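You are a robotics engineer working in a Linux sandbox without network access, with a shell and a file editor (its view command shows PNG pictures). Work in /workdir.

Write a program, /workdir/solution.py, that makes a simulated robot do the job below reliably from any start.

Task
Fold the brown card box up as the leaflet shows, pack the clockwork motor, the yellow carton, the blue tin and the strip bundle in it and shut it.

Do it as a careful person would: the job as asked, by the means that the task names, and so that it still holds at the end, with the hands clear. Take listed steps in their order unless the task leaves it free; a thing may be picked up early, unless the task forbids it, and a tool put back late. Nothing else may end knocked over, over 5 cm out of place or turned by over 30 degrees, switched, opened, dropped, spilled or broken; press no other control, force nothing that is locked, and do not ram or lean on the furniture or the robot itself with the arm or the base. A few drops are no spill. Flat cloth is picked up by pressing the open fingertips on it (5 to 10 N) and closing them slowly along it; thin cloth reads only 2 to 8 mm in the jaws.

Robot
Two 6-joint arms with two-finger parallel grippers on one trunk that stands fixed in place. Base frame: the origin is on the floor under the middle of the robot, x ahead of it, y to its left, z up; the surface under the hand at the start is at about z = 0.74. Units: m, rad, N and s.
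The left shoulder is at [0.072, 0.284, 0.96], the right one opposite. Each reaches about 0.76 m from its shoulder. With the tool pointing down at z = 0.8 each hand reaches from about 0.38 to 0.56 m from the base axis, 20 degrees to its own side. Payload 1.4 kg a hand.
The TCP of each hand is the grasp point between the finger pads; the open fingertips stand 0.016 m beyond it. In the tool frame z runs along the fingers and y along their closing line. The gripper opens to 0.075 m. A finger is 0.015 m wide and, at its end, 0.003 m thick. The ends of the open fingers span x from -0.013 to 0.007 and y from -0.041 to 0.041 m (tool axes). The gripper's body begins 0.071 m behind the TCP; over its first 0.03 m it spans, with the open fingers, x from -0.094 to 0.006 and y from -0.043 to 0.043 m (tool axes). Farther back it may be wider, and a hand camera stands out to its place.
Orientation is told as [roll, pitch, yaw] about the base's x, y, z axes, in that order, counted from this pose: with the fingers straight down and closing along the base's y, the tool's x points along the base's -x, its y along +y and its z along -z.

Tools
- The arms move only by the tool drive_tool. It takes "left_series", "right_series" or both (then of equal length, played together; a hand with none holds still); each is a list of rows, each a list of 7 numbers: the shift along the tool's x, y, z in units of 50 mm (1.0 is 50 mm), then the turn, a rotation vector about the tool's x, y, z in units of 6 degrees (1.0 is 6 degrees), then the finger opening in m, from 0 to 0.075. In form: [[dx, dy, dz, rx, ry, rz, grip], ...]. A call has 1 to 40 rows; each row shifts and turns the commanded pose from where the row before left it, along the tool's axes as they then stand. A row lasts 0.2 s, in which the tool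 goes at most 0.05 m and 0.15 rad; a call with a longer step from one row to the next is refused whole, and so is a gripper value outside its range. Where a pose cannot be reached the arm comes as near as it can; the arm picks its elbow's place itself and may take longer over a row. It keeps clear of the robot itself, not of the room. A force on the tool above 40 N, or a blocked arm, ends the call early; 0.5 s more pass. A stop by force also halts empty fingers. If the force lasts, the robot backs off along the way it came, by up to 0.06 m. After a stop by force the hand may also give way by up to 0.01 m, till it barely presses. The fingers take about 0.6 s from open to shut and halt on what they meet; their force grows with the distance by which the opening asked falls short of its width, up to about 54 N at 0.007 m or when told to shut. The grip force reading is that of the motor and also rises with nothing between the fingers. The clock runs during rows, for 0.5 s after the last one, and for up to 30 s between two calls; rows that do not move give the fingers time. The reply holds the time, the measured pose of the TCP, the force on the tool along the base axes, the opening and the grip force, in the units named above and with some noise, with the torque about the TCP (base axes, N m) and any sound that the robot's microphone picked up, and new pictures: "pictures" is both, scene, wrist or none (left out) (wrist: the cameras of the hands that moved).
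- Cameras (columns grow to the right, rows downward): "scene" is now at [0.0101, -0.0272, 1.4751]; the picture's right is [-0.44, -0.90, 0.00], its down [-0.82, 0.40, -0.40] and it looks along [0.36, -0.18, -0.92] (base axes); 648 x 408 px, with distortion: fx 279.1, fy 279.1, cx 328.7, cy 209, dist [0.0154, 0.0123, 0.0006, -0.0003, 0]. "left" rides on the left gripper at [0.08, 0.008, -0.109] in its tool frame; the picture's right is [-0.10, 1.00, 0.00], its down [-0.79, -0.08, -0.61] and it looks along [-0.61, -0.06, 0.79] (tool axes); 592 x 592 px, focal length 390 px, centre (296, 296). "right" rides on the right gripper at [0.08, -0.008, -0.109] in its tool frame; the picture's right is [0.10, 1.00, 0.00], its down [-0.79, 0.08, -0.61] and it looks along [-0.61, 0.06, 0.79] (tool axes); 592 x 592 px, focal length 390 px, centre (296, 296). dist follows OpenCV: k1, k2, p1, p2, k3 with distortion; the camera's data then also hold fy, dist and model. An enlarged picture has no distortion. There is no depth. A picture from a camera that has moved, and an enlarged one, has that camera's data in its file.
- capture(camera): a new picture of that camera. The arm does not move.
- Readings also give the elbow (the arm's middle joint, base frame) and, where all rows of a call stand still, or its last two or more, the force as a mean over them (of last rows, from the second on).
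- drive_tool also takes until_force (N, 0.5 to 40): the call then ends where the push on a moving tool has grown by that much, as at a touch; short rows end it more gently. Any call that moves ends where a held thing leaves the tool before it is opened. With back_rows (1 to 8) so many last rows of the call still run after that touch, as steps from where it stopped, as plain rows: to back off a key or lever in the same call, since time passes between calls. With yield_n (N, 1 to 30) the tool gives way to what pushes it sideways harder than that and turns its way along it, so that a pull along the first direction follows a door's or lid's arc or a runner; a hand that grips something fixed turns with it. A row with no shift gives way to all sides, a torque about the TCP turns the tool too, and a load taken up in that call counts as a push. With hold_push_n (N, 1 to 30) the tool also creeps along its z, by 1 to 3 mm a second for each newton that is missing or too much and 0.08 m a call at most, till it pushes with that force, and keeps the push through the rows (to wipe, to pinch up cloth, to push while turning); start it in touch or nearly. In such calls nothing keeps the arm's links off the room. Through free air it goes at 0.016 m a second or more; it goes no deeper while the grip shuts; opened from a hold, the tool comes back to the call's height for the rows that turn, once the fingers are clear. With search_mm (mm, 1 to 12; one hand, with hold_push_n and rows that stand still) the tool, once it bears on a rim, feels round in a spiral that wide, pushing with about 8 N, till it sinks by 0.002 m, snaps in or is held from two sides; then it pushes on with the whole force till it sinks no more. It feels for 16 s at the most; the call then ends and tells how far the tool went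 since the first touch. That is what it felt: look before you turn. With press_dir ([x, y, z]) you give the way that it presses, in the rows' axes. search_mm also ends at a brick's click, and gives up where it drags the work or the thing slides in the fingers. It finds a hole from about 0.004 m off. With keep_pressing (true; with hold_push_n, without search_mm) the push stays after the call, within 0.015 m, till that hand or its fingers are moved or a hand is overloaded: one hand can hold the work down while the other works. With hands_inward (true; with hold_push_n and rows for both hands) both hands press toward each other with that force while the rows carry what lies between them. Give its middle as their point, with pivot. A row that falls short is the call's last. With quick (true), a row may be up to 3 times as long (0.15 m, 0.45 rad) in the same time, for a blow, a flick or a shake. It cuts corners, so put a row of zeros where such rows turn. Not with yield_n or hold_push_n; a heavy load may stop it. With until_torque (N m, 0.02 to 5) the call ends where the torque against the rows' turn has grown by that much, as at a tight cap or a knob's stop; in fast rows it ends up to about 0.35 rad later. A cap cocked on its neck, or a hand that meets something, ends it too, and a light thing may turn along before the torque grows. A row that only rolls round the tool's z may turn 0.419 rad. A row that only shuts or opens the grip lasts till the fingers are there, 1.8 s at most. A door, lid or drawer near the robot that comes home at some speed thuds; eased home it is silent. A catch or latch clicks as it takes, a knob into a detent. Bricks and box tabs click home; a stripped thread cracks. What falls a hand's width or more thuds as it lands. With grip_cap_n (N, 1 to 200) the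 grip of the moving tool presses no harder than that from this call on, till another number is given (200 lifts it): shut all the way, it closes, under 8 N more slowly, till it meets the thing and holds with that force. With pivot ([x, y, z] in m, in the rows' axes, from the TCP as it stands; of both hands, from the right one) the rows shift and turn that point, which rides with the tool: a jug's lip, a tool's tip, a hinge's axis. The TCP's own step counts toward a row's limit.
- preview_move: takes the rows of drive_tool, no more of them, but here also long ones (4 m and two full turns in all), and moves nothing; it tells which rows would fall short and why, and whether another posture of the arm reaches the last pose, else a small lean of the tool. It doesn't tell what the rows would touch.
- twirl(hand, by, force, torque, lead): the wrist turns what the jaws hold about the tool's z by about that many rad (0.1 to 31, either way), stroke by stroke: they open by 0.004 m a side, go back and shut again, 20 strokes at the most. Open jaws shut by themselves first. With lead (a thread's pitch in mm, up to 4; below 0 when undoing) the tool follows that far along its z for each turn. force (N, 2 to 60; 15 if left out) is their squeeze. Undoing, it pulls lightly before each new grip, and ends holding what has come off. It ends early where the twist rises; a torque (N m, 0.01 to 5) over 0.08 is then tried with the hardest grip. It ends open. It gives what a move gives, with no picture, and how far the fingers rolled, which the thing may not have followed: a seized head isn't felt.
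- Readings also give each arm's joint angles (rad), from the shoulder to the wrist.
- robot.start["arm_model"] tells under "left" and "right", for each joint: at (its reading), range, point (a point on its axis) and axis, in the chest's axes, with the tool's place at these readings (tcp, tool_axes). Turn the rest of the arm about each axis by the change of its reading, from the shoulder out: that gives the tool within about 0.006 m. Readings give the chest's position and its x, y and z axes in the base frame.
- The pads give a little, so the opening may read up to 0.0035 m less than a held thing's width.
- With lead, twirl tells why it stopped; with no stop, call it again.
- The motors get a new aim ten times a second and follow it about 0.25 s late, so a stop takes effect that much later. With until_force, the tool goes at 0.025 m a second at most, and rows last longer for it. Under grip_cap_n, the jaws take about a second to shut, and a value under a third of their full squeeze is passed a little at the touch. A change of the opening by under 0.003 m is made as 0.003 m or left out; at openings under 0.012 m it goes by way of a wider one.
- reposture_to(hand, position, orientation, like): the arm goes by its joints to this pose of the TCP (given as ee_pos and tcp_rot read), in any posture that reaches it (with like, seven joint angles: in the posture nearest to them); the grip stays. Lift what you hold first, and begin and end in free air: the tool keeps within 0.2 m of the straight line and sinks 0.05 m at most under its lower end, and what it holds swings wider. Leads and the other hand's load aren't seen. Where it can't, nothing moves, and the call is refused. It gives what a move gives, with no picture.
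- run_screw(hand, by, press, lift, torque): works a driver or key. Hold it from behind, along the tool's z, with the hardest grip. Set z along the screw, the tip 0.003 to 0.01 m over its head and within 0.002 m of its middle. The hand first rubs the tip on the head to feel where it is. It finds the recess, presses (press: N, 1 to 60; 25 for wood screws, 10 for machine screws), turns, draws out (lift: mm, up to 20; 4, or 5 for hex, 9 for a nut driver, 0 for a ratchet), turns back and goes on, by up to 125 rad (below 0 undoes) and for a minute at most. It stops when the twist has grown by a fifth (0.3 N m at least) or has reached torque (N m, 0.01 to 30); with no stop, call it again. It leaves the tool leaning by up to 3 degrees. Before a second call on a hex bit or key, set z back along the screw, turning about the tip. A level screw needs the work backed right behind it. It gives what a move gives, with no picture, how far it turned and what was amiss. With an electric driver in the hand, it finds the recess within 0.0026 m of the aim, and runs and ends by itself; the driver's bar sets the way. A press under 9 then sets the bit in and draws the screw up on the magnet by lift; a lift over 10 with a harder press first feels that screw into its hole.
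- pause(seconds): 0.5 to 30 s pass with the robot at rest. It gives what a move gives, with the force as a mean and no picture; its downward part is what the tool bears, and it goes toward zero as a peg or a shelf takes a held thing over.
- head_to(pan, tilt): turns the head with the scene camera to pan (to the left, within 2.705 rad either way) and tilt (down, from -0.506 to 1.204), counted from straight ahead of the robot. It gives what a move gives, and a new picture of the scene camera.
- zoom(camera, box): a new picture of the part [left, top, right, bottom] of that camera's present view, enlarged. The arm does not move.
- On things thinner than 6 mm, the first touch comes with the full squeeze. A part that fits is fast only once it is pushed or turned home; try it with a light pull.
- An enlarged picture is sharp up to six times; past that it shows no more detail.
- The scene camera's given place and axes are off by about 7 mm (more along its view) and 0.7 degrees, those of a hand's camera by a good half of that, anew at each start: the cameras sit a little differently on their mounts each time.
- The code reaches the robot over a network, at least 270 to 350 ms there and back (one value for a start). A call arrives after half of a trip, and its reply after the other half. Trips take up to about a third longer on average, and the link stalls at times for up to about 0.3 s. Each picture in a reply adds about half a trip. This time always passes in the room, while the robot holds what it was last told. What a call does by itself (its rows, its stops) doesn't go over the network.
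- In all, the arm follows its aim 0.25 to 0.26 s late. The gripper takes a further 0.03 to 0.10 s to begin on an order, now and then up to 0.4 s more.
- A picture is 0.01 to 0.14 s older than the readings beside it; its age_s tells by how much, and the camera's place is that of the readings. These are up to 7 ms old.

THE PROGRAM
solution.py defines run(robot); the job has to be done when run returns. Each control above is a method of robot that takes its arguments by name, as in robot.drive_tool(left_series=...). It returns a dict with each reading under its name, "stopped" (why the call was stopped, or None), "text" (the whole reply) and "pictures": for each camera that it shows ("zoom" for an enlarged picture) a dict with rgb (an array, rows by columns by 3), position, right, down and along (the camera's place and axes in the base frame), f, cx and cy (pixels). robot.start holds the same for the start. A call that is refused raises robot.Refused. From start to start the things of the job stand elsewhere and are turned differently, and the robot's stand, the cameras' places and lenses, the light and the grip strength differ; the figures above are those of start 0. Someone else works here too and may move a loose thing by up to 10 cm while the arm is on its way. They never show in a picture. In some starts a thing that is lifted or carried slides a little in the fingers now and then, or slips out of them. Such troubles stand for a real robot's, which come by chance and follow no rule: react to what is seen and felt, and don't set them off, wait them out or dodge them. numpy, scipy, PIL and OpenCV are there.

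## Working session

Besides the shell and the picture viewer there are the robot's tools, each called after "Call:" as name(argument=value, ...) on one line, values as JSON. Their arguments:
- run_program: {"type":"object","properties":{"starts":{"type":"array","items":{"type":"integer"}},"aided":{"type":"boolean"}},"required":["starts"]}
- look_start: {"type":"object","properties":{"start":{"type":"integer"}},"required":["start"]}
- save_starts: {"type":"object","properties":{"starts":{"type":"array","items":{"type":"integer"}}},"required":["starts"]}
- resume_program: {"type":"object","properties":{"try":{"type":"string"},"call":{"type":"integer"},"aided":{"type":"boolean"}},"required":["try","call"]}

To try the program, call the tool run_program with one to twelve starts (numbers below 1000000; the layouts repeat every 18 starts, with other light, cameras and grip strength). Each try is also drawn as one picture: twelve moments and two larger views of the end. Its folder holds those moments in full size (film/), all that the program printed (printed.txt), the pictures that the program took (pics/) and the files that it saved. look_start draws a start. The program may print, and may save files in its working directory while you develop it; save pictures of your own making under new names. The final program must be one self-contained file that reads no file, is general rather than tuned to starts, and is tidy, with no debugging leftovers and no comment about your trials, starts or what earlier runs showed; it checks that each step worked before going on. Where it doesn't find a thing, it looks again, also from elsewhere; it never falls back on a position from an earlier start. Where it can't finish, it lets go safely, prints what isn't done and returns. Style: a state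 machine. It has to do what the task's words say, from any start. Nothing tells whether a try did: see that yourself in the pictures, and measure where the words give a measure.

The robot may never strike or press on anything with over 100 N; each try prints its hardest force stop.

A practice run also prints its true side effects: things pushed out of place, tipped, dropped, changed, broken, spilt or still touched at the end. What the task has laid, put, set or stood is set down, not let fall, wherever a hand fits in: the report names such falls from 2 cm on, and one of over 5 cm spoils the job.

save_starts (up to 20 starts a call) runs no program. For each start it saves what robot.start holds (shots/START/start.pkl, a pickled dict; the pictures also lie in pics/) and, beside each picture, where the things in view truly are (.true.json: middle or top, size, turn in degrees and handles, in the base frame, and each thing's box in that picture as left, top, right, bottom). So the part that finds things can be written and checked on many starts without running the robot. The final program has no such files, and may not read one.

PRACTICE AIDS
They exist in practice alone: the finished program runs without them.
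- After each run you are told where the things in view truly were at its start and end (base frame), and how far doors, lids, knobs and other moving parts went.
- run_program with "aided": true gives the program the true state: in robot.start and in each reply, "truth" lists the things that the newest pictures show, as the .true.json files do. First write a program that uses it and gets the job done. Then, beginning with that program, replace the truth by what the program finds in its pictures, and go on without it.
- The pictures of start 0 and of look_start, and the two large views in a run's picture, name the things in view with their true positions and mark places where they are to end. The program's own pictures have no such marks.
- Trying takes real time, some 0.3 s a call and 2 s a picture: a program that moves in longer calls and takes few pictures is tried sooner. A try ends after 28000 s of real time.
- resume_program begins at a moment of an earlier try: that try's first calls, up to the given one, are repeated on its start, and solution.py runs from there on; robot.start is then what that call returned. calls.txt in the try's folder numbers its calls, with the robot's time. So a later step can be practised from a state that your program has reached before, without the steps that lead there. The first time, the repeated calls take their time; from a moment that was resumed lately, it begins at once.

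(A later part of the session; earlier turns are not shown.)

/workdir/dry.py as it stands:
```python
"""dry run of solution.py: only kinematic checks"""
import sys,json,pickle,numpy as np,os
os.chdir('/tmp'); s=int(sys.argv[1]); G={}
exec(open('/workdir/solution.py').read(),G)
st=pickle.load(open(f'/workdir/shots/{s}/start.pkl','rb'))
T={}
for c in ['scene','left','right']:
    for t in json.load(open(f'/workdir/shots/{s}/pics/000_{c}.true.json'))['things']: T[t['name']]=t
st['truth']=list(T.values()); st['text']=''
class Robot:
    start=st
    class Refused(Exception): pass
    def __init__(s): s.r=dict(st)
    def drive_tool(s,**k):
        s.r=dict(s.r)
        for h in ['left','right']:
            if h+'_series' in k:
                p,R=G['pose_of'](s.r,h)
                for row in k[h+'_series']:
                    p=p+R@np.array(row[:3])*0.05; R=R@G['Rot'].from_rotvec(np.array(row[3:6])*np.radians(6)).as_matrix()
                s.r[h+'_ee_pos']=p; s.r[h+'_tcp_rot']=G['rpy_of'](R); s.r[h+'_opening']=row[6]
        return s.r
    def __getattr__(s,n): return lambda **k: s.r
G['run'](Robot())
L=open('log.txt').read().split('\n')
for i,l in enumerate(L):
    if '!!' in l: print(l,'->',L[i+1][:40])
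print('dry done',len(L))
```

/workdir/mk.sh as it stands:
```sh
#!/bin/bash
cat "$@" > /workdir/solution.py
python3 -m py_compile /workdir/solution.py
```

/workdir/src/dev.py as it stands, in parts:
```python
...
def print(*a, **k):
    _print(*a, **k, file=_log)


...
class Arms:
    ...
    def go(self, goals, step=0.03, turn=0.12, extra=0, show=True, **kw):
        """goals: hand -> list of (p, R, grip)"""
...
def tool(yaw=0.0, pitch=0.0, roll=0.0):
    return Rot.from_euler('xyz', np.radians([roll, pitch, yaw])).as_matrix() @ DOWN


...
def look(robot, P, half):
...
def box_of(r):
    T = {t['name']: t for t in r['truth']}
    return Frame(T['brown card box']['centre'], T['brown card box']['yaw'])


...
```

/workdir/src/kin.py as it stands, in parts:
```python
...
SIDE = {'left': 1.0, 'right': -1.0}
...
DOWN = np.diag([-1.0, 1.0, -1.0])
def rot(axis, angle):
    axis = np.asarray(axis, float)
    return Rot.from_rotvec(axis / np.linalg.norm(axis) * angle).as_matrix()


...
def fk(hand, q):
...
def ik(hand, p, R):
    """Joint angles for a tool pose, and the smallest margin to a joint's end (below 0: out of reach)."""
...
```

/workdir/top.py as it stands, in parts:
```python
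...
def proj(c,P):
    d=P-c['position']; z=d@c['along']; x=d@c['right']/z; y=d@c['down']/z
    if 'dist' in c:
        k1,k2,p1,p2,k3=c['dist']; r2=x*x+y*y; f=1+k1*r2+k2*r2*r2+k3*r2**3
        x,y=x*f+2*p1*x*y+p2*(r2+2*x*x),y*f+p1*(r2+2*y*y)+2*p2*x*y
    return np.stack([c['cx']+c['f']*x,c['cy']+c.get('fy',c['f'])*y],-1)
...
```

View /workdir/pics/a.png

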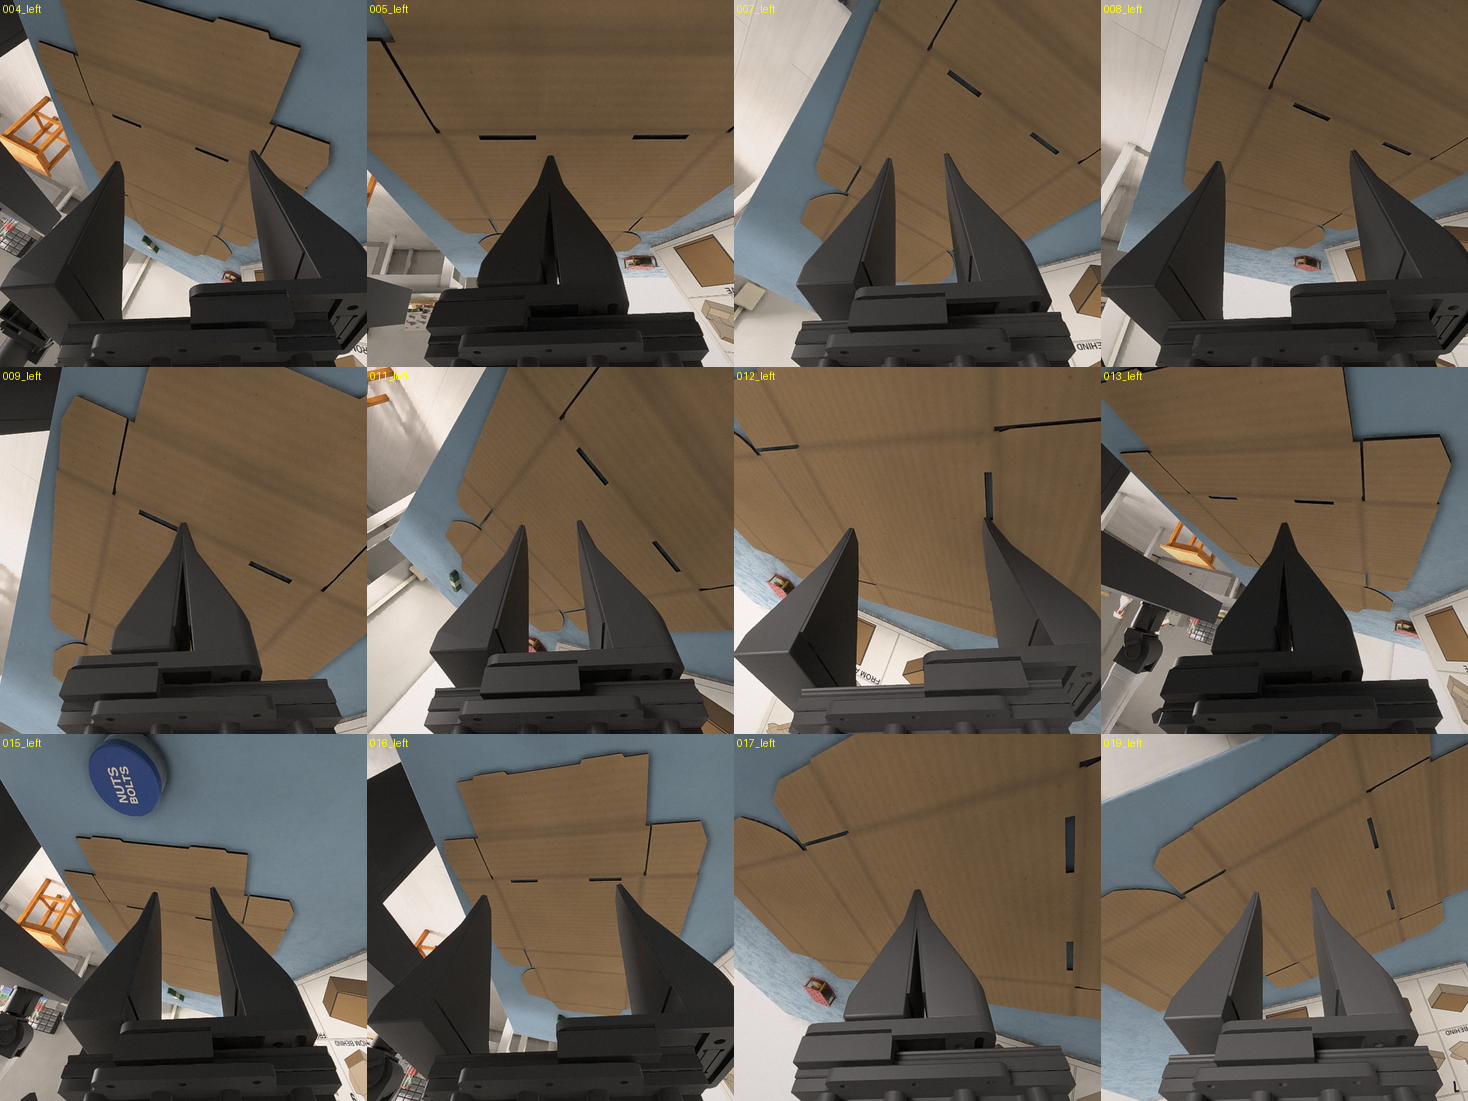

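```bash
cd /workdir && cat geo.py | head -40; cat top.py | head -30; python3 - <<'E'
import pickle,numpy as np
o=pickle.load(open('runs/016_start5/obs.pkl','rb'))
print(o[2].keys()); print({k:(v if k!='rgb' else v.shape) for k,v in o[2]['pictures']['left'].items()})
print({k:(v if k!='rgb' else v.shape) for k,v in o[1]['pictures']['scene'].items()})
for t in o[1]['truth']:
    if 'pivot' in t: print(t['name'][15:],t['centre'],t['pivot'],t['axis'],t.get('handles'))
E
```

```text
import json,pickle,numpy as np
acc={}
for s in range(18):
    T={}
    for c in ['scene','left','right']:
        for t in json.load(open(f'shots/{s}/pics/000_{c}.true.json'))['things']:
            T[t['name']]=t
    b=T['brown card box']; c=np.array(b['centre']); 
    # refine yaw
    a=np.radians(b['yaw'])
    if 'brown card box lid' in T:
        d=np.array(T['brown card box lid']['centre'])-c; a=np.arctan2(d[1],d[0])-np.pi/2
    R=np.array([[np.cos(a),-np.sin(a),0],[np.sin(a),np.cos(a),0],[0,0,1]])
    for n,t in T.items():
        if n.startswith('brown'):
            for k in ['centre','pivot','top']:
                if k in t: acc.setdefault((n,k),[]).append(R.T@(np.array(t[k])-c))
            if 'handles' in t: acc.setdefault((n,'handle'),[]).append(R.T@(np.array(t['handles'][0])-c))
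            if 'axis' in t: acc.setdefault((n,'axis'),[]).append(R.T@(np.array(t['axis']))/1000)
for k in sorted(acc):
    v=np.array(acc[k])*1000
    print(k,len(v),v.mean(0).round(1),v.std(0).round(1))
import pickle,numpy as np,cv2,json
def proj(c,P):
    d=P-c['position']; z=d@c['along']; x=d@c['right']/z; y=d@c['down']/z
    if 'dist' in c:
        k1,k2,p1,p2,k3=c['dist']; r2=x*x+y*y; f=1+k1*r2+k2*r2*r2+k3*r2**3
        x,y=x*f+2*p1*x*y+p2*(r2+2*x*x),y*f+p1*(r2+2*y*y)+2*p2*x*y
    return np.stack([c['cx']+c['f']*x,c['cy']+c.get('fy',c['f'])*y],-1)
if __name__=='__main__':
    S=350; ims=[]
    for s in range(18):
        c=pickle.load(open(f'shots/{s}/start.pkl','rb'))['pictures']['scene']
        X,Y=np.meshgrid(np.arange(0.8,0.05,-1/S),np.arange(0.55,-0.68,-1/S),indexing='ij')
        uv=proj(c,np.stack([X,Y,X*0+0.74],-1)).astype(np.float32)
        im=cv2.remap(c['rgb'],uv[...,0],uv[...,1],cv2.INTER_LINEAR)
        for x in np.arange(0.1,0.8,0.1):
            r=int((0.8-x)*S); im[r,::6]=(255,255,0) if abs(x-.4)>.01 else (255,0,0)
        im[::4,int(0.55*S)]=(255,255,0)
        cv2.putText(im,str(s),(3,15),0,0.6,(255,0,0),2)
        ims.append(im)
    W=np.vstack([np.hstack(ims[i*3:i*3+3]) for i in range(6)])
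    cv2.imwrite('pics/a.png',W[...,::-1])
dict_keys(['stopped', 't', 'left_ee_pos', 'left_tcp_rot', 'left_ft_force', 'left_wrist_torque', 'left_opening', 'left_grasp_force', 'left_joint angles', 'left_elbow', 'right_ee_pos', 'right_tcp_rot', 'right_ft_force', 'right_wrist_torque', 'right_opening', 'right_grasp_force', 'right_joint angles', 'right_elbow', "left joints allow a turn about the tool's z of", 'chest position', 'chest axes', 'head pan, tilt', 'truth', 'pictures'])
{'position': array([0.43  , 0.2701, 0.9033]), 'right': array([ 0.8392,  0.271 , -0.4716]), 'down': array([ 0.5439, -0.4192,  0.7269]), 'along': array([-8.000e-04, -8.665e-01, -4.992e-01]), 'f': 390.3, 'cx': 296.0, 'cy': 296.0, 'age_s': 0.038, 'rgb': (592, 592, 3)}
{'position': array([ 0.0199, -0.0119,  1.479 ]), 'right': array([-0.1779, -0.9841,  0.    ]), 'down': array([-0.876 ,  0.1583, -0.4555]), 'along': array([ 0.4483, -0.081 , -0.8902]), 'f': 276.6, 'cx': 328.7, 'cy': 209.0, 'fy': 276.6, 'dist': array([ 0.0154,  0.0123,  0.0006, -0.0003,  0.    ]), 'model': 'radial', 'age_s': 0.033, 'rgb': (408, 648, 3)}
right lid wing [0.336, -0.248, 0.741] [0.356, -0.241, 0.741] [-0.17, 0.99, 0.0] [[0.321, -0.264, 0.741]]
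right back ear [0.307, -0.143, 0.741] [0.301, -0.114, 0.741] [-0.99, -0.17, 0.0] [[0.315, -0.164, 0.741]]
lid flap [0.459, -0.324, 0.741] [0.455, -0.302, 0.741] [-0.99, -0.17, 0.0] [[0.462, -0.34, 0.741]]
lid [0.442, -0.226, 0.741] [0.429, -0.151, 0.741] [-0.99, -0.17, 0.0] None
inner wall [0.377, 0.152, 0.741] [0.382, 0.125, 0.741] [0.99, 0.17, 0.0] [[0.374, 0.171, 0.741]]
wall top [0.382, 0.122, 0.741] [0.383, 0.118, 0.741] [0.99, 0.17, 0.0] None
right front ear [0.27, 0.069, 0.741] [0.275, 0.04, 0.741] [0.99, 0.17, 0.0] [[0.271, 0.092, 0.741]]
back wall [0.425, -0.124, 0.741] [0.42, -0.097, 0.741] [-0.99, -0.17, 0.0] None
front wall [0.387, 0.091, 0.741] [0.392, 0.064, 0.741] [0.99, 0.17, 0.0] None
right side [0.288, -0.037, 0.741] [0.316, -0.032, 0.741] [-0.17, 0.99, 0.0] None
```

```bash
cd /workdir && python3 geo.py | grep -E "pivot|centre" | sed 's/brown card box//' | cut -c1-90
cat > src/model.py <<'E'
# Panels of the blank: parent, a point on the hinge, its axis, outline (mm, blank lying flat).
def mirrored(points):
    return points + [(-x, y) for x, y in points[::-1]]


def make_panels():
    panels = {
        'base': (None, (0, 0), (1, 0), mirrored([(91.5, -81.5), (91.5, 81.5)])),
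        'front': ('base', (0, -81.5), (-1, 0), mirrored([(91.5, -136.7), (91.5, -81.5)])),
        'top': ('front', (0, -136.7), (-1, 0), mirrored([(91.5, -143.3), (91.5, -136.7)])),
        'inner': ('top', (0, -143.3), (-1, 0), mirrored([(88, -197), (88, -143.3)])),
        'back': ('base', (0, 81.5), (1, 0), mirrored([(91.5, 81.5), (91.5, 136.7)])),
        'lid': ('back', (0, 136.7), (1, 0), mirrored([(87, 136.7), (87, 289.7)])),
        'flap': ('lid', (0, 289.7), (1, 0), mirrored([(85, 289.7), (70, 335.5)])),
    }
    for s, name in ((1, 'near'), (-1, 'far')):
        flip = lambda points: [(s * x, y) for x, y in points[::s]]
        ear = [(94, 78.3), (146.5, 78.3), (146.5, 120), (136, 136), (94, 136)]
        panels[name] = ('base', (s * 91.5, 0), (0, -s), flip([(91.5, -78.3), (146.5, -78.3), (146.5, 78.3), (91.5, 78.3)]))
        panels[name + '_back_ear'] = (name, (0, 78.3), (1, 0), flip(ear))
        panels[name + '_front_ear'] = (name, (0, -78.3), (-1, 0), flip([(x, -y) for x, y in ear[::-1]]))
        panels[name + '_wing'] = ('lid', (s * 87, 0), (0, -s), flip([(87, 140), (115, 152), (129, 182), (129, 270), (87, 287)]))
    return panels


PANELS = make_panels()
E
cat > cal.py <<'E'
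import pickle,sys,numpy as np,cv2
from scipy.optimize import least_squares
from scipy import ndimage as ni
exec(open('src/kin.py').read()); exec(open('src/model.py').read())
from top import proj
np.set_printoptions(precision=1,suppress=True,linewidth=200)
def frame_of(o):
    T={}
    for r in o:
        for t in r.get('truth',[]): T[t['name']]=t
    c=np.array(T['brown card box']['centre']); d=np.array(T['brown card box lid flap']['centre'])-np.array(T['brown card box inner wall']['centre'])
    return np.array([c[0],c[1],0.74]),rot([0,0,1],np.arctan2(d[1],d[0])-np.pi/2)
def outline_mask(res=4):
    m=np.zeros((600*res,320*res),np.uint8)
    for p in PANELS.values(): cv2.fillPoly(m,[np.round((np.array(p[3])+(160,230))*res*16-8).astype(np.int32)],255,shift=4)
    return m
def outline_points(step=5):
    m=cv2.morphologyEx(outline_mask(),cv2.MORPH_CLOSE,np.ones((15,15),np.uint8))
    P=[];N=[]
    for p in PANELS.values():
        v=np.array(p[3],float)
        for a,b in zip(v,np.roll(v,-1,0)):
            L=np.linalg.norm(b-a); d=(b-a)/L; n=np.array([d[1],-d[0]])
            for s in np.arange(3,L-2,step):
                q=a+d*s
                if all(m[int((q[1]+n[1]*k+230)*4),int((q[0]+n[0]*k+160)*4)]==0 for k in (2,5)): P.append(q);N.append(n)
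    return np.array(P),np.array(N)
def moved(c,x):
    R=Rot.from_rotvec(x[3:6]).as_matrix()
    return dict(c,position=c['position']+x[:3],**{k:R@c[k] for k in ('right','down','along')})
def fit(c,o,R,P,N,ranges=(40,20,8,4,3)):
    im=c['rgb'].astype(np.float32); br=(im[...,0]-im[...,2]); bl=br/(im.sum(-1)+10)
    W=o+np.c_[P,np.full(len(P),3)]@R.T/1000; Nw=np.c_[N,N[:,0]*0]@R.T; Tw=np.cross([0,0,1],Nw)
    x=np.zeros(6); H,Wd=br.shape
    for rng in ranges:
        cc=moved(c,x); uv=proj(cc,W); t=proj(cc,W+Tw*1e-3)-uv; n=np.c_[t[:,1],-t[:,0]]; n/=np.linalg.norm(n,axis=1)[:,None]
        n*=np.sign(((proj(cc,W+Nw*1e-3)-uv)*n).sum(1))[:,None]
        s=np.arange(-rng-4,rng+4.1,0.5); S=(uv[:,None]+n[:,None]*s[None,:,None]-OFF).astype(np.float32)
        g=lambda I:cv2.remap(I,S[...,0],S[...,1],cv2.INTER_LINEAR,borderMode=cv2.BORDER_CONSTANT,borderValue=0)
        a,b=g(br),g(bl)
        d=ni.gaussian_filter1d(a,1.5,axis=1,order=1)
        ok=(np.roll(b,6,1)>0.12)&(np.minimum.reduce([np.roll(b,-k,1) for k in (6,10,14,20)])<-0.04)
        sc=np.where(ok,-d,0); sc[:,:8]=0; sc[:,-8:]=0
        k=sc.argmax(1); i=np.arange(len(k)); good=(sc[i,k]>2)&((W-cc['position'])@cc['along']>0.05)&(uv[:,0]>3)&(uv[:,1]>3)&(uv[:,0]<Wd-4)&(uv[:,1]<H-4)
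        k=np.clip(k,1,len(s)-2); y0,y1,y2=d[i,k-1],d[i,k],d[i,k+1]; off=s[k]+0.5*np.clip((y0-y2)/(2*(y0-2*y1+y2)+1e-9),-1,1)
        tgt=uv+n*off[:,None]
        if good.sum()<8: return x,good,tgt,n,9
        f=lambda x:np.r_[((proj(moved(c,x),W[good])-tgt[good])*n[good]).sum(1),x[:3]/0.01,x[3:]/0.07]
        x=least_squares(f,x,loss='cauchy',f_scale=max(rng/4,0.7),x_scale=[.001]*3+[.003]*3).x
    return x,good,tgt,n,np.median(np.abs(f(x)[:-6]))
OFF=0.5
def ortho(c,o,R,res=4):
    X,Y=np.meshgrid((np.arange(320*res)+.5)/res-160,(np.arange(600*res)+.5)/res-230)
    W=o+np.stack([X,Y,X*0+3],-1)@R.T/1000; uv=(proj(c,W)-OFF).astype(np.float32); uv[(W-c['position'])@c['along']<0.03]=-9
    return cv2.remap(c['rgb'],uv[...,0],uv[...,1],cv2.INTER_LINEAR),np.linalg.norm(W-c['position'],axis=-1),uv
if __name__=='__main__':
    P,N=outline_points(); acc=0;wt=0
    for run in sys.argv[1:]:
        ob=pickle.load(open(f'runs/{run}/obs.pkl','rb')); o,R=frame_of(ob)
        for r in ob:
            for name,c in r['pictures'].items():
                x,good,tgt,n,res=fit(c,o,R,P,N)
                print(name,good.sum(),'%.2f'%res,x[:3]*1000,np.degrees(x[3:]))
                if name!='scene' and good.sum()>50 and res<0.6:
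                    im,d,uv=ortho(moved(c,x),o,R); hgt=c['position'][2]-0.74
                    w=(uv[...,0]>2)&(uv[...,0]<589)&(uv[...,1]>2)&(uv[...,1]<235)
                    w=w*(hgt/d**3)**2; acc=acc+im*w[...,None]; wt=wt+w
    im=(acc/(wt[...,None]+1e-9)).astype(np.uint8); cv2.imwrite('pics/ortho.png',im[...,::-1])
    for p in PANELS.values(): cv2.polylines(im,[np.round((np.array(p[3])+(160,230))*64-8).astype(np.int32)],True,(255,255,0),1,shift=4)
    cv2.imwrite('pics/a.png',cv2.resize(np.rot90(im)[...,::-1],None,fx=.65,fy=.65,interpolation=cv2.INTER_AREA))
E
python3 cal.py 016_start5 016_start12 016_start8 | head -28
```

```text
('', 'centre') 18 [0. 0. 0.] [0. 0. 0.]
(' back wall', 'centre') 17 [1.000e-01 1.093e+02 0.000e+00] [0.5 0.4 0. ]
(' back wall', 'pivot') 17 [-0.  81.6  0. ] [0.3 0.4 0. ]
(' front wall', 'centre') 15 [ 1.000e-01 -1.091e+02  0.000e+00] [0.5 0.4 0. ]
(' front wall', 'pivot') 15 [  0.1 -81.5   0. ] [0.6 0.4 0. ]
(' inner wall', 'centre') 15 [   0.2 -170.5    0. ] [0.8 0.4 0. ]
(' inner wall', 'pivot') 15 [ 1.000e-01 -1.433e+02  0.000e+00] [0.8 0.3 0. ]
(' left back ear', 'centre') 5 [-119.   107.9    0. ] [0.5 0.2 0. ]
(' left back ear', 'pivot') 5 [-119.6   78.3    0. ] [0.2 0.2 0. ]
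(' left front ear', 'centre') 7 [-118.8 -107.8    0. ] [0.6 0.5 0. ]
(' left front ear', 'pivot') 7 [-119.4  -78.6    0. ] [0.5 0.4 0. ]
(' left lid wing', 'centre') 9 [-107.9  216.9    0. ] [0.4 0.4 0. ]
(' left lid wing', 'pivot') 9 [-86.8 213.4   0. ] [0.4 0.5 0. ]
(' left side', 'centre') 6 [-119.    -0.2    0. ] [0.3 0.5 0. ]
(' left side', 'pivot') 6 [-91.4   0.1   0. ] [0.3 0.6 0. ]
(' lid', 'centre') 16 [  0.  213.4   0. ] [0.  0.4 0. ]
(' lid', 'pivot') 16 [  0.2 136.7   0. ] [0.3 0.3 0. ]
(' lid flap', 'centre') 14 [3.000e-01 3.126e+02 0.000e+00] [0.5 0.4 0. ]
(' lid flap', 'pivot') 14 [  0.3 289.7   0. ] [0.4 0.5 0. ]
(' right back ear', 'centre') 16 [119.  107.6   0. ] [0.2 0.7 0. ]
(' right back ear', 'pivot') 16 [119.8  78.2   0. ] [0.4 0.6 0. ]
(' right front ear', 'centre') 15 [ 119.  -107.6    0. ] [0.7 0.6 0. ]
(' right front ear', 'pivot') 15 [119.6 -78.2   0. ] [0.6 0.6 0. ]
(' right lid wing', 'centre') 16 [108.2 216.9   0. ] [0.5 0.5 0. ]
(' right lid wing', 'pivot') 16 [ 87.  213.4   0. ] [0.6 0.6 0. ]
(' right side', 'centre') 17 [119.3  -0.    0. ] [0.4 0.6 0. ]
(' right side', 'pivot') 17 [91.5 -0.   0. ] [0.4 0.5 0. ]
(' wall top', 'centre') 15 [ 1.000e-01 -1.402e+02  0.000e+00] [0.7 0.4 0. ]
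(' wall top', 'pivot') 15 [ 1.000e-01 -1.367e+02  0.000e+00] [0.7 0.4 0. ]
scene 305 0.37 [-5.6 -1.1 -6. ] [ 0.3 -0.4 -0.6]
scene 306 0.35 [-5.6 -1.5 -6.2] [ 0.3 -0.4 -0.5]
left 201 0.48 [10.  -3.4 -7.8] [-2.1 -3.7 -3.9]
left 103 0.66 [ 5.2 -5.3 -3.6] [ 0.1 -3.2 -4.2]
left 116 0.42 [  5.7   9.4 -10.5] [-2.4 -1.8 -4.8]
left 137 0.32 [ 9.1 -1.8 -2.4] [-0.2 -1.8 -4.8]
left 122 0.80 [11.9 -3.  -7.2] [-1.5  0.  -4.4]
left 140 0.49 [  4.3   4.8 -12.1] [-2.2 -3.6 -4.4]
left 70 0.21 [ -5.    2.6 -11.9] [ 0.  -4.2 -3.9]
left 171 0.30 [  9.2 -10.7  -7.1] [-2.2 -3.7 -4. ]
left 179 0.38 [10.6 -6.7 -5.7] [-1.5 -3.5 -4.4]
left 209 0.70 [ 8.8 -5.5 -5.9] [-1.7 -2.2 -4.7]
left 109 0.38 [ 3.3  9.  -9.7] [-0.9 -2.8 -5.5]
left 148 0.55 [ -0.6   6.1 -12.4] [-0.9 -1.  -4.8]
right 92 0.26 [ 0.2 -5.7 -3.5] [2.7 0.4 0. ]
right 65 0.34 [  8.  -52.4   7.9] [4.9 1.2 2.9]
right 101 0.29 [ 0.1 -0.9 -1.7] [ 2.4 -0.1  0.6]
right 135 0.31 [ 2.  -7.3  0.3] [ 2.7 -0.6  0.3]
right 141 0.43 [-0.9 -4.8 -5.5] [ 3.4 -0.2 -1.1]
right 140 0.57 [-6.6 -3.5  0.1] [ 2.4 -2.  -0.7]
right 165 0.46 [-1.9 -1.5 -2.4] [ 2.6 -1.8 -0.5]
right 142 0.60 [-2.8  1.4  1.5] [ 2.2 -0.3 -0.7]
right 152 0.48 [-3.   2.4 -1.4] [ 2.6 -1.1 -0.7]
right 71 0.37 [ 1.2 -3.4  3.3] [ 2.  -0.4  0.3]
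right 159 0.52 [-2.3  0.6 -2.3] [ 2.7 -1.6 -1. ]
right 145 0.43 [-0.8  0.1 -1.4] [ 2.6 -1.  -1.3]
scene 259 0.43 [-3.1  0.6  0.3] [ 0.6 -1.  -0.6]
scene 259 0.38 [-2.4 -1.1  0.8] [ 0.6 -1.  -0.6]
```

View /workdir/pics/a.png

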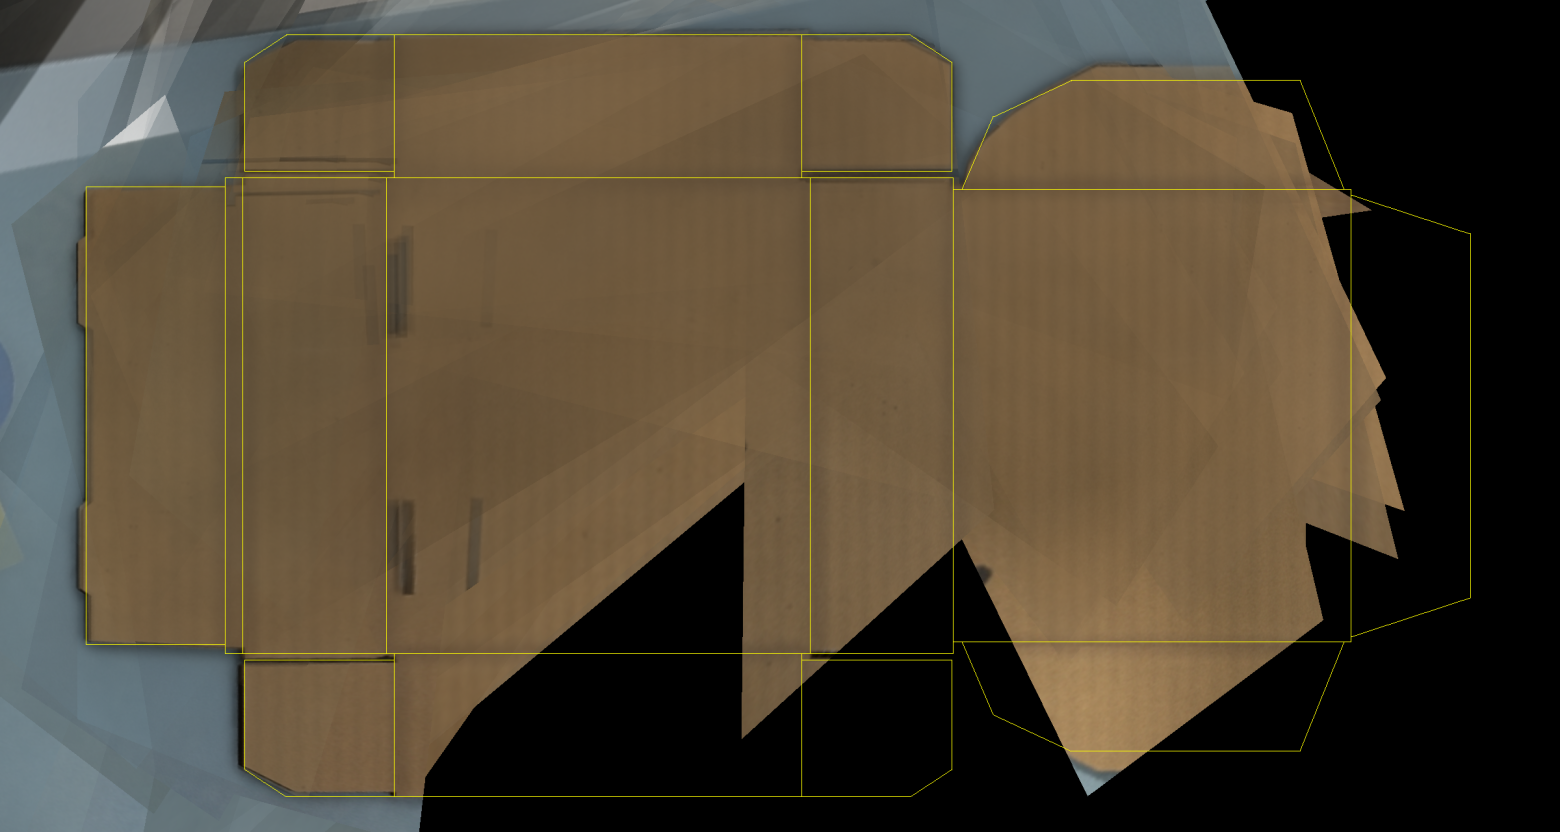

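```bash
cd /workdir && cat > e1.py <<'E'

import pickle
def run(robot):
    A = Arms(robot)
    B = A.B = box_of(robot.start)
    out = []
    park = {'left': ([0.22, 0.5, 0.95], tool(40), 0.075), 'right': ([0.2, -0.58, 0.95], tool(-50), 0.075)}
    A.go({h: [park[h]] for h in SIDE}, show=False)
    def keep(r):
        out.append({k: v for k, v in r.items() if k != 'text'})
    c = B.p(0, 60, 0)
    r = robot.head_to(pan=float(np.arctan2(c[1], c[0])), tilt=1.1); keep(r)
    look.c = r['pictures']['scene']
    keep(look(robot, B.p(0, 68, 0), 0.2))
    for x in (-75, 75):
        for y in (-110, 70, 250):
            keep(look(robot, B.p(x, y, 0), 0.092))
    pickle.dump(out, open('obs.pkl', 'wb'))
E
./mk.sh src/kin.py src/dev.py e1.py && python3 dry.py 12
```

```text
dry done 1
```

Call:
run_program(starts=[12], aided=true)

```text
start 12: the program ran to its end; ended at 8 s after 9 calls; force stops 0; side effects: none; picture: runs/017_start12/film.png
truly, at the start (base frame, m): brown card box middle [0.423, -0.047, 0.741], turned -169.0 degrees; clockwork motor middle [0.651, -0.41, 0.751], turned -14.0 degrees; brown card box inside top [0.424, -0.048, 0.743], turned -169.0 degrees; yellow carton middle [0.348, 0.287, 0.751], turned 140.0 degrees; blue tin middle [0.572, 0.221, 0.751], turned 120.0 degrees; strip bundle middle [0.583, -0.527, 0.748], turned -20.0 degrees; brown card box right lid wing middle [0.36, -0.281, 0.741], turned to 0.0 degrees (shut 90.0, open 0.0); brown card box right back ear middle [0.328, -0.176, 0.741], turned to 0.0 degrees (shut 90.0, open 0.0); brown card box back wall middle [0.445, -0.154, 0.741], turned to -0.0 degrees (shut 90.0, open 0.0); brown card box lid middle [0.466, -0.256, 0.741], turned to 0.0 degrees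 (shut 90.0, open 0.0); brown card box right front ear middle [0.285, 0.035, 0.741], turned to -0.0 degrees (shut 90.0, open 0.0); brown card box right side middle [0.306, -0.071, 0.741], turned to 0.0 degrees (shut 90.0, open 0.0); brown card box lid flap middle [0.485, -0.353, 0.741], turned to 0.0 degrees (shut 90.0, open 0.0); brown card box inner wall middle [0.389, 0.12, 0.741], turned to -0.0 degrees (shut 90.0, open 0.0); brown card box wall top middle [0.395, 0.091, 0.741], turned to -0.0 degrees (shut 90.0, open 0.0); brown card box left lid wing middle [0.572, -0.238, 0.741], turned to 0.0 degrees (shut 90.0, open 0.0)
truly, at the end (base frame, m): brown card box middle [0.423, -0.047, 0.741], turned -169.0 degrees; clockwork motor middle [0.651, -0.41, 0.751], turned -14.0 degrees; brown card box inside top [0.424, -0.048, 0.743], turned -169.0 degrees; yellow carton middle [0.348, 0.287, 0.751], turned 140.0 degrees; blue tin middle [0.572, 0.221, 0.751], turned 120.0 degrees; strip bundle middle [0.583, -0.527, 0.748], turned -20.0 degrees; brown card box right lid wing middle [0.36, -0.281, 0.741], turned to 0.0 degrees (shut 90.0, open 0.0); brown card box lid flap middle [0.485, -0.353, 0.741], turned to 0.0 degrees (shut 90.0, open 0.0); brown card box inner wall middle [0.389, 0.12, 0.741], turned to -0.0 degrees (shut 90.0, open 0.0); brown card box lid middle [0.466, -0.256, 0.741], turned to 0.0 degrees (shut 90.0, open 0.0); brown card box right back ear middle [0.328, -0.176, 0.741], turned to 0.0 degrees (shut 90.0, open 0.0); brown card box wall top middle [0.395, 0.091, 0.741], turned to -0.0 degrees (shut 90.0, open 0.0); brown card box right front ear middle [0.285, 0.035, 0.741], turned to -0.0 degrees (shut 90.0, open 0.0); brown card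 box front wall middle [0.401, 0.06, 0.741], turned to -0.0 degrees (shut 90.0, open 0.0)
truly, parts that move: brown card box right lid wing turns from 90 (shut) to 0 (open) degrees: 0 at the start, 0 to 0 on the way, 0 at the end; brown card box right back ear turns from 90 (shut) to 0 (open) degrees: 0 at the start, 0 to 0 on the way, 0 at the end; brown card box back wall turns from 90 (shut) to 0 (open) degrees: -0 at the start, -0 to -0 on the way, -0 at the end; brown card box lid turns from 90 (shut) to 0 (open) degrees: 0 at the start, 0 to 0 on the way, 0 at the end; brown card box right front ear turns from 90 (shut) to 0 (open) degrees: -0 at the start, -0 to -0 on the way, -0 at the end; brown card box right side turns from 90 (shut) to 0 (open) degrees: 0 at the start, 0 to 0 on the way, 0 at the end; brown card box lid flap turns from 90 (shut) to 0 (open) degrees: 0 at the start, 0 to 0 on the way, 0 at the end; brown card box inner wall turns from 90 (shut) to 0 (open) degrees: -0 at the start, -0 to -0 on the way, -0 at the end
```

```bash
cd /workdir && cat > t.py <<'E'
from cal import *
import cal
P,N=outline_points()
keep=(P[:,1]<136)|(P[:,1]>334); keep&=~((P[:,1]<-190)&(abs(abs(P[:,0])-50)<22)); P,N=P[keep],N[keep]
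ob=pickle.load(open('runs/017_start12/obs.pkl','rb')); o,R=frame_of(ob)
print({k:(v if k!='rgb' else v.shape) for k,v in ob[2]['pictures']['zoom'].items()})
x,good,tgt,n,res=fit(ob[1]['pictures']['zoom'],o,R,P,N); print(x*1000,res)
acc=0;wt=0
for r in ob[2:]:
    c=r['pictures']['zoom']; im,d,uv=ortho(moved(c,x),o,R)
    w=np.clip(np.minimum(np.minimum(uv[...,0],646-uv[...,0]),np.minimum(uv[...,1],c['rgb'].shape[0]-2-uv[...,1])),0,20)
    acc=acc+im*w[...,None]; wt=wt+w
im=(acc/(wt[...,None]+1e-9)*1.5).clip(0,255).astype(np.uint8); cv2.imwrite('pics/ortho.png',im[...,::-1])
for p in PANELS.values(): cv2.polylines(im,[np.round((np.array(p[3])+(160,230))*64-8).astype(np.int32)],True,(255,255,0),1,shift=4)
cv2.imwrite('pics/a.png',cv2.resize(np.rot90(im)[...,::-1],None,fx=.65,fy=.65,interpolation=cv2.INTER_AREA))
E
python3 t.py
```

```text
{'position': array([ 0. , -0. ,  1.5]), 'right': array([-0.2, -1. ,  0. ]), 'down': array([-0.9,  0.2, -0.5]), 'along': array([ 0.4, -0.1, -0.9]), 'f': 1908.4, 'cx': 764.1, 'cy': 297.1, 'age_s': 0.047, 'rgb': (411, 648, 3)}
[ 1.9 -5.4  6.7 16.1 -9.  -9.5] 0.375404664373045
```

View /workdir/pics/a.png

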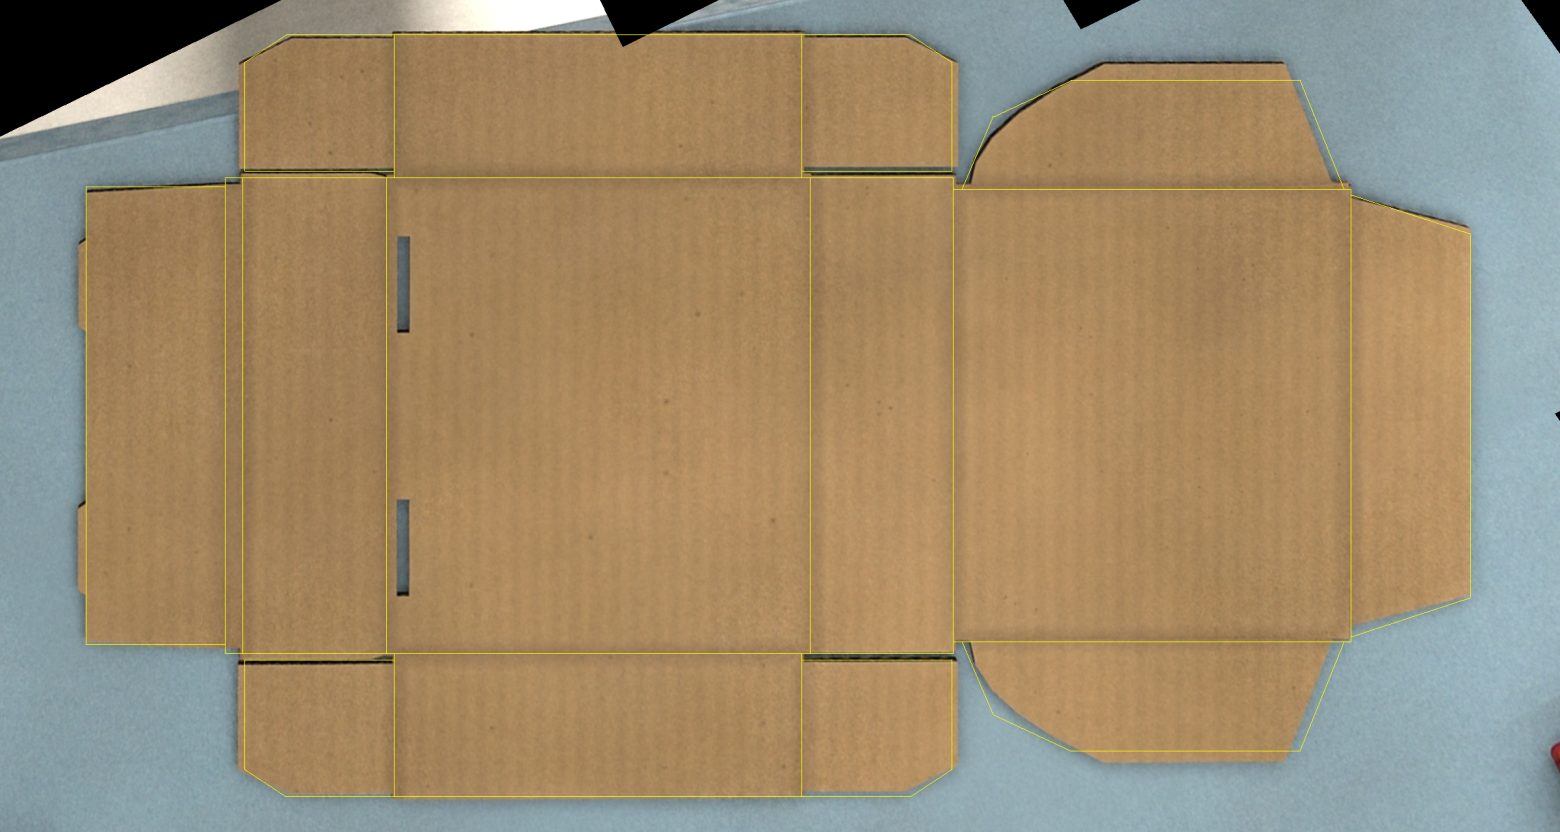

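```bash
cd /workdir && python3 - <<'E'
s=open('src/model.py').read()
s=s.replace("mirrored([(91.5, -136.7), (91.5, -81.5)])","mirrored([(93, -136.7), (93, -81.5)])")
s=s.replace("mirrored([(91.5, -143.3), (91.5, -136.7)])","mirrored([(89.4, -143.3), (89.4, -136.7)])")
s=s.replace("mirrored([(88, -197), (88, -143.3)])","mirrored([(33, -197), (35, -200), (66, -200), (68, -197), (87.2, -197), (89.3, -143.3)])")
s=s.replace("mirrored([(91.5, 81.5), (91.5, 136.7)])","mirrored([(92.8, 81.5), (92.8, 136.7)])")
s=s.replace("mirrored([(87, 136.7), (87, 289.7)])","mirrored([(88, 136.7), (88, 289.7)])")
s=s.replace("mirrored([(85, 289.7), (70, 335.5)])","mirrored([(83, 289.7), (70.4, 335.8)])")
s=s.replace("[(94, 78.3), (146.5, 78.3), (146.5, 120), (136, 136), (94, 136)]","[(94.8, 78.3), (145, 78.3), (145, 118.5), (135.4, 138), (94.8, 138)]")
s=s.replace("(146.5, -78.3), (146.5, 78.3)","(146.8, -78.3), (146.8, 78.3)")
s=s.replace("[(87, 140), (115, 152), (129, 182), (129, 270), (87, 287)]","[(87, 143.3), (97, 145.8), (106, 151.5), (113.7, 160.4), (123, 173.8), (134, 194.2), (134, 263.8), (87, 283.3)]")
open('src/model.py','w').write(s)
E
cat > t.py <<'E'
from cal import *
import cal
P,N=outline_points()
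for run in ['016_start5','016_start12','016_start8']:
  ob=pickle.load(open(f'runs/{run}/obs.pkl','rb')); o,R=frame_of(ob)
  W=o+np.c_[P,np.full(len(P),3)]@R.T/1000
  for h in SIDE:
    V=[]
    for r in ob:
        if h in r['pictures']:
            c=r['pictures'][h]; q=np.delete(r[h+'_joint angles'],2); p,Rt,_=fk(h,q)
            p0,R0=np.array(r[h+'_ee_pos']),Rot.from_euler('xyz',r[h+'_tcp_rot']).as_matrix()@DOWN
            x,good,tgt,n,res=fit(c,o,R,P,N)
            V.append(dict(c=c,q=q,p=p,R=Rt,good=good,tgt=tgt,n=n,x=x,res=res,d=(p0-p)*1000,cam=R0.T@(c['position']-p0)))
    if run=='016_start5': print('mount',[v['cam']*1000 for v in V[:3]],'fk err',np.abs([v['d'] for v in V]).max(0))
    def cam(v,x):
        p,Rt,_=fk(h,v['q']+x[:6]); D=Rt@Rot.from_rotvec(x[9:12]).as_matrix()@v['R'].T; c=v['c']
        return dict(c,position=p+Rt@(v['R'].T@(c['position']-v['p'])+x[6:9])+x[12:15],**{k:D@c[k] for k in ('right','down','along')})
    def f(x,pr=True):
        return np.concatenate([((proj(cam(v,x),W[v['good']])-v['tgt'][v['good']])*v['n'][v['good']]).sum(1) for v in V]+[x[:6]/0.03,x[6:9]/0.003,x[9:12]/0.005,x[12:]/1e-5])
    x=np.zeros(15)
    for fs in (10,3,1): x=least_squares(f,x,loss='cauchy',f_scale=fs,x_scale=0.01).x
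    print(run,h,'dq deg',np.degrees(x[:6]),'mount',x[6:9]*1000,np.degrees(x[9:12]),'med %.2f'%np.median(np.abs(f(x))), 'single',np.median([v['res'] for v in V]).round(2))
    if run=='016_start5' or 1:
      E=[]
      for v in V:
        c1=cam(v,x); x2,good,_,_,res=fit(c1,o,R,P,N,ranges=(12,6,3,3)); p,Rt,_=fk(h,v['q']+x[:6])
        tipe=x2[:3]+np.cross(x2[3:],p-c1['position'])
        E.append(np.r_[tipe*1000,np.degrees(x2[3:]),(p-v['p'])*1000])
      E=np.array(E); print('   resid tip/rot rms',np.sqrt((E[:,:6]**2).mean(0)),' correction mean',E[:,6:].mean(0),'sd',E[:,6:].std(0))
E
python3 t.py
```

```text
mount [array([  80.1,    7.5, -108.2]), array([  80.2,    7.1, -108.5]), array([  80. ,    7.4, -108.4])] fk err [0.3 0.8 0.5]
016_start5 left dq deg [ 0.1 -0.   0.8 -2.  -0.7 -4.7] mount [-2.8 -2.9  1.2] [-0.5  0.1  0.1] med 0.75 single 0.15
   resid tip/rot rms [1.5 1.2 1.  0.2 0.4 0.3]  correction mean [ 4.1 -2.  -4. ] sd [2.2 1.1 1.5]
mount [array([  79.7,   -6.7, -109.3]), array([  79.5,   -6.8, -109.5]), array([  79.5,   -7.3, -109.6])] fk err [0.6 0.5 0.5]
016_start5 right dq deg [-1.  -0.   0.6 -1.3 -2.6 -0.5] mount [ 0.2  0.4 -4.1] [ 0.1 -0.4 -0. ] med 0.73 single 0.17
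   resid tip/rot rms [0.8 2.  0.8 0.1 0.3 0.2]  correction mean [ 1.5  1.5 -0.3] sd [0.8 0.7 2. ]
016_start12 left dq deg [-0.  -0.4  1.8 -0.6  0.   1. ] mount [ 4.7  0.3 -5.7] [-0.8  0.  -0. ] med 0.59 single 0.14
   resid tip/rot rms [1.4 1.7 1.  0.2 0.4 0.2]  correction mean [-6.2  3.6 -4. ] sd [1.1 1.6 0.5]
016_start12 right dq deg [-0.5 -0.7  1.3 -0.7 -1.1  0.3] mount [-0.5  1.  -0.7] [-0.   0.4  0. ] med 0.55 single 0.21
   resid tip/rot rms [1.  1.1 0.9 0.1 0.2 0.2]  correction mean [-3.4 -0.6 -0.1] sd [0.6 0.8 1.2]
016_start8 left dq deg [ 0.  -0.2  1.5  1.4  0.6  0.8] mount [-2.8 -4.1  0.3] [-1.1  0.2 -0. ] med 0.72 single 0.17
   resid tip/rot rms [1.1 0.8 0.9 0.2 0.3 0.2]  correction mean [-11.6   9.1  -3.2] sd [1.8 2.7 2.4]
016_start8 right dq deg [-0.4 -0.1  2.5 -0.9 -0.9  0.6] mount [-0.5  0.7 -3.8] [ 0.6 -0.1 -1.7] med 0.87 single 0.22
   resid tip/rot rms [1.3 1.  1.7 0.3 0.4 0.3]  correction mean [-10.7  -3.2  -6.8] sd [2.  2.6 1.2]
```

```bash
cd /workdir && cat > t.py <<'E'
from cal import *
import cal,json
P,N=outline_points()
def jac(h,q,pt=None):
    p,R,_=fk(h,q); J=np.zeros((6,6))
    for j in range(6):
        d=np.zeros(6); d[j]=1e-5
        p1,R1,_=fk(h,q+d); J[:3,j]=(p1-p)/1e-5; J[3:,j]=Rot.from_matrix(R1@R.T).as_rotvec()/1e-5
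    return J
def energy(h,q):
    p,R,(sh,el,w4,w5)=fk(h,q)
    return 9.81*(1.47*(sh+el)[2]/2+1.0*(el+w4)[2]/2+0.46*(w4[2]+w5[2])/2+0.4*w5[2]+0.8*(p+R@[-0.03,0,-0.11])[2])
def grav(h,q): return np.array([(energy(h,q+d)-energy(h,q-d))/2e-4 for d in np.eye(6)*1e-4])
ALL=[]
for run in ['016_start5','016_start12','016_start8']:
  ob=pickle.load(open(f'runs/{run}/obs.pkl','rb')); o,R=frame_of(ob)
  W=o+np.c_[P,np.full(len(P),3)]@R.T/1000
  for h in SIDE:
    V=[]; q0=np.delete(ob[0][h+'_joint angles'],2); p0=fk(h,q0)
    for r in ob:
        if h in r['pictures']:
            c=r['pictures'][h]; q=np.delete(r[h+'_joint angles'],2); p,Rt,_=fk(h,q)
            x,good,tgt,n,res=fit(c,o,R,P,N)
            pp=p+(p0[0]-p)*0.1; RR=Rt@Rot.from_rotvec(0.1*Rot.from_matrix(Rt.T@p0[1]).as_rotvec()).as_matrix(); p0=(p,Rt)
            if res<0.35 and good.sum()>60: V.append(dict(c=c,q=q,p=p,R=Rt,good=good,tgt=tgt,n=n,x=x,g=grav(h,q),s=np.tanh((q-ik(h,pp,RR)[0])/0.003)))
    def cam(v,x):
        p,Rt,_=fk(h,v['q']+x[:6]-x[15:21]*v['g']-x[21:27]*v['s']-x[27:33]*np.tanh(v['g']/0.05)); D=Rt@Rot.from_rotvec(x[9:12]).as_matrix()@v['R'].T; c=v['c']
        return dict(c,position=p+Rt@(v['R'].T@(c['position']-v['p'])+x[6:9])+x[12:15],**{k:D@c[k] for k in ('right','down','along')})
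    for sg,ss,sb in ((1,0,0),(0,1,0),(0,0,1),(1,1,1)):
      def f(x,pr=True):
        return np.concatenate([((proj(cam(v,x),W[v['good']])-v['tgt'][v['good']])*v['n'][v['good']]).sum(1) for v in V]+[x[:6]/0.03,x[6:9]/0.003,x[9:12]/0.005,x[12:15]/1e-4,x[15:21]/(0.01*sg+1e-6),x[21:27]/(0.01*ss+1e-6),x[27:33]/(0.01*sb+1e-6)])
      x=np.zeros(33)
      for fs in (10,1): x=least_squares(f,x,loss='cauchy',f_scale=fs,x_scale=0.01,max_nfev=15).x
      print(run[4:],h[0],len(V),'med %.2f'%np.median(np.abs(f(x))),*(['flex',x[15:21]*1000] if sg else []),*(['dir',x[21:27]*1000] if ss else []),*(['gsign',x[27:33]*1000] if sb else []))
print(np.array([v['g'] for v in V]))
E
python3 t.py
```

```text
Traceback (most recent call last):
  File "/workdir/t.py", line 19, in <module>
    V=[]; q0=np.delete(ob[0][h+'_joint angles'],2); p0=fk(h,q0)
                       ~~~~~^^^^^^^^^^^^^^^^^^^
KeyError: 'left_joint angles'
```

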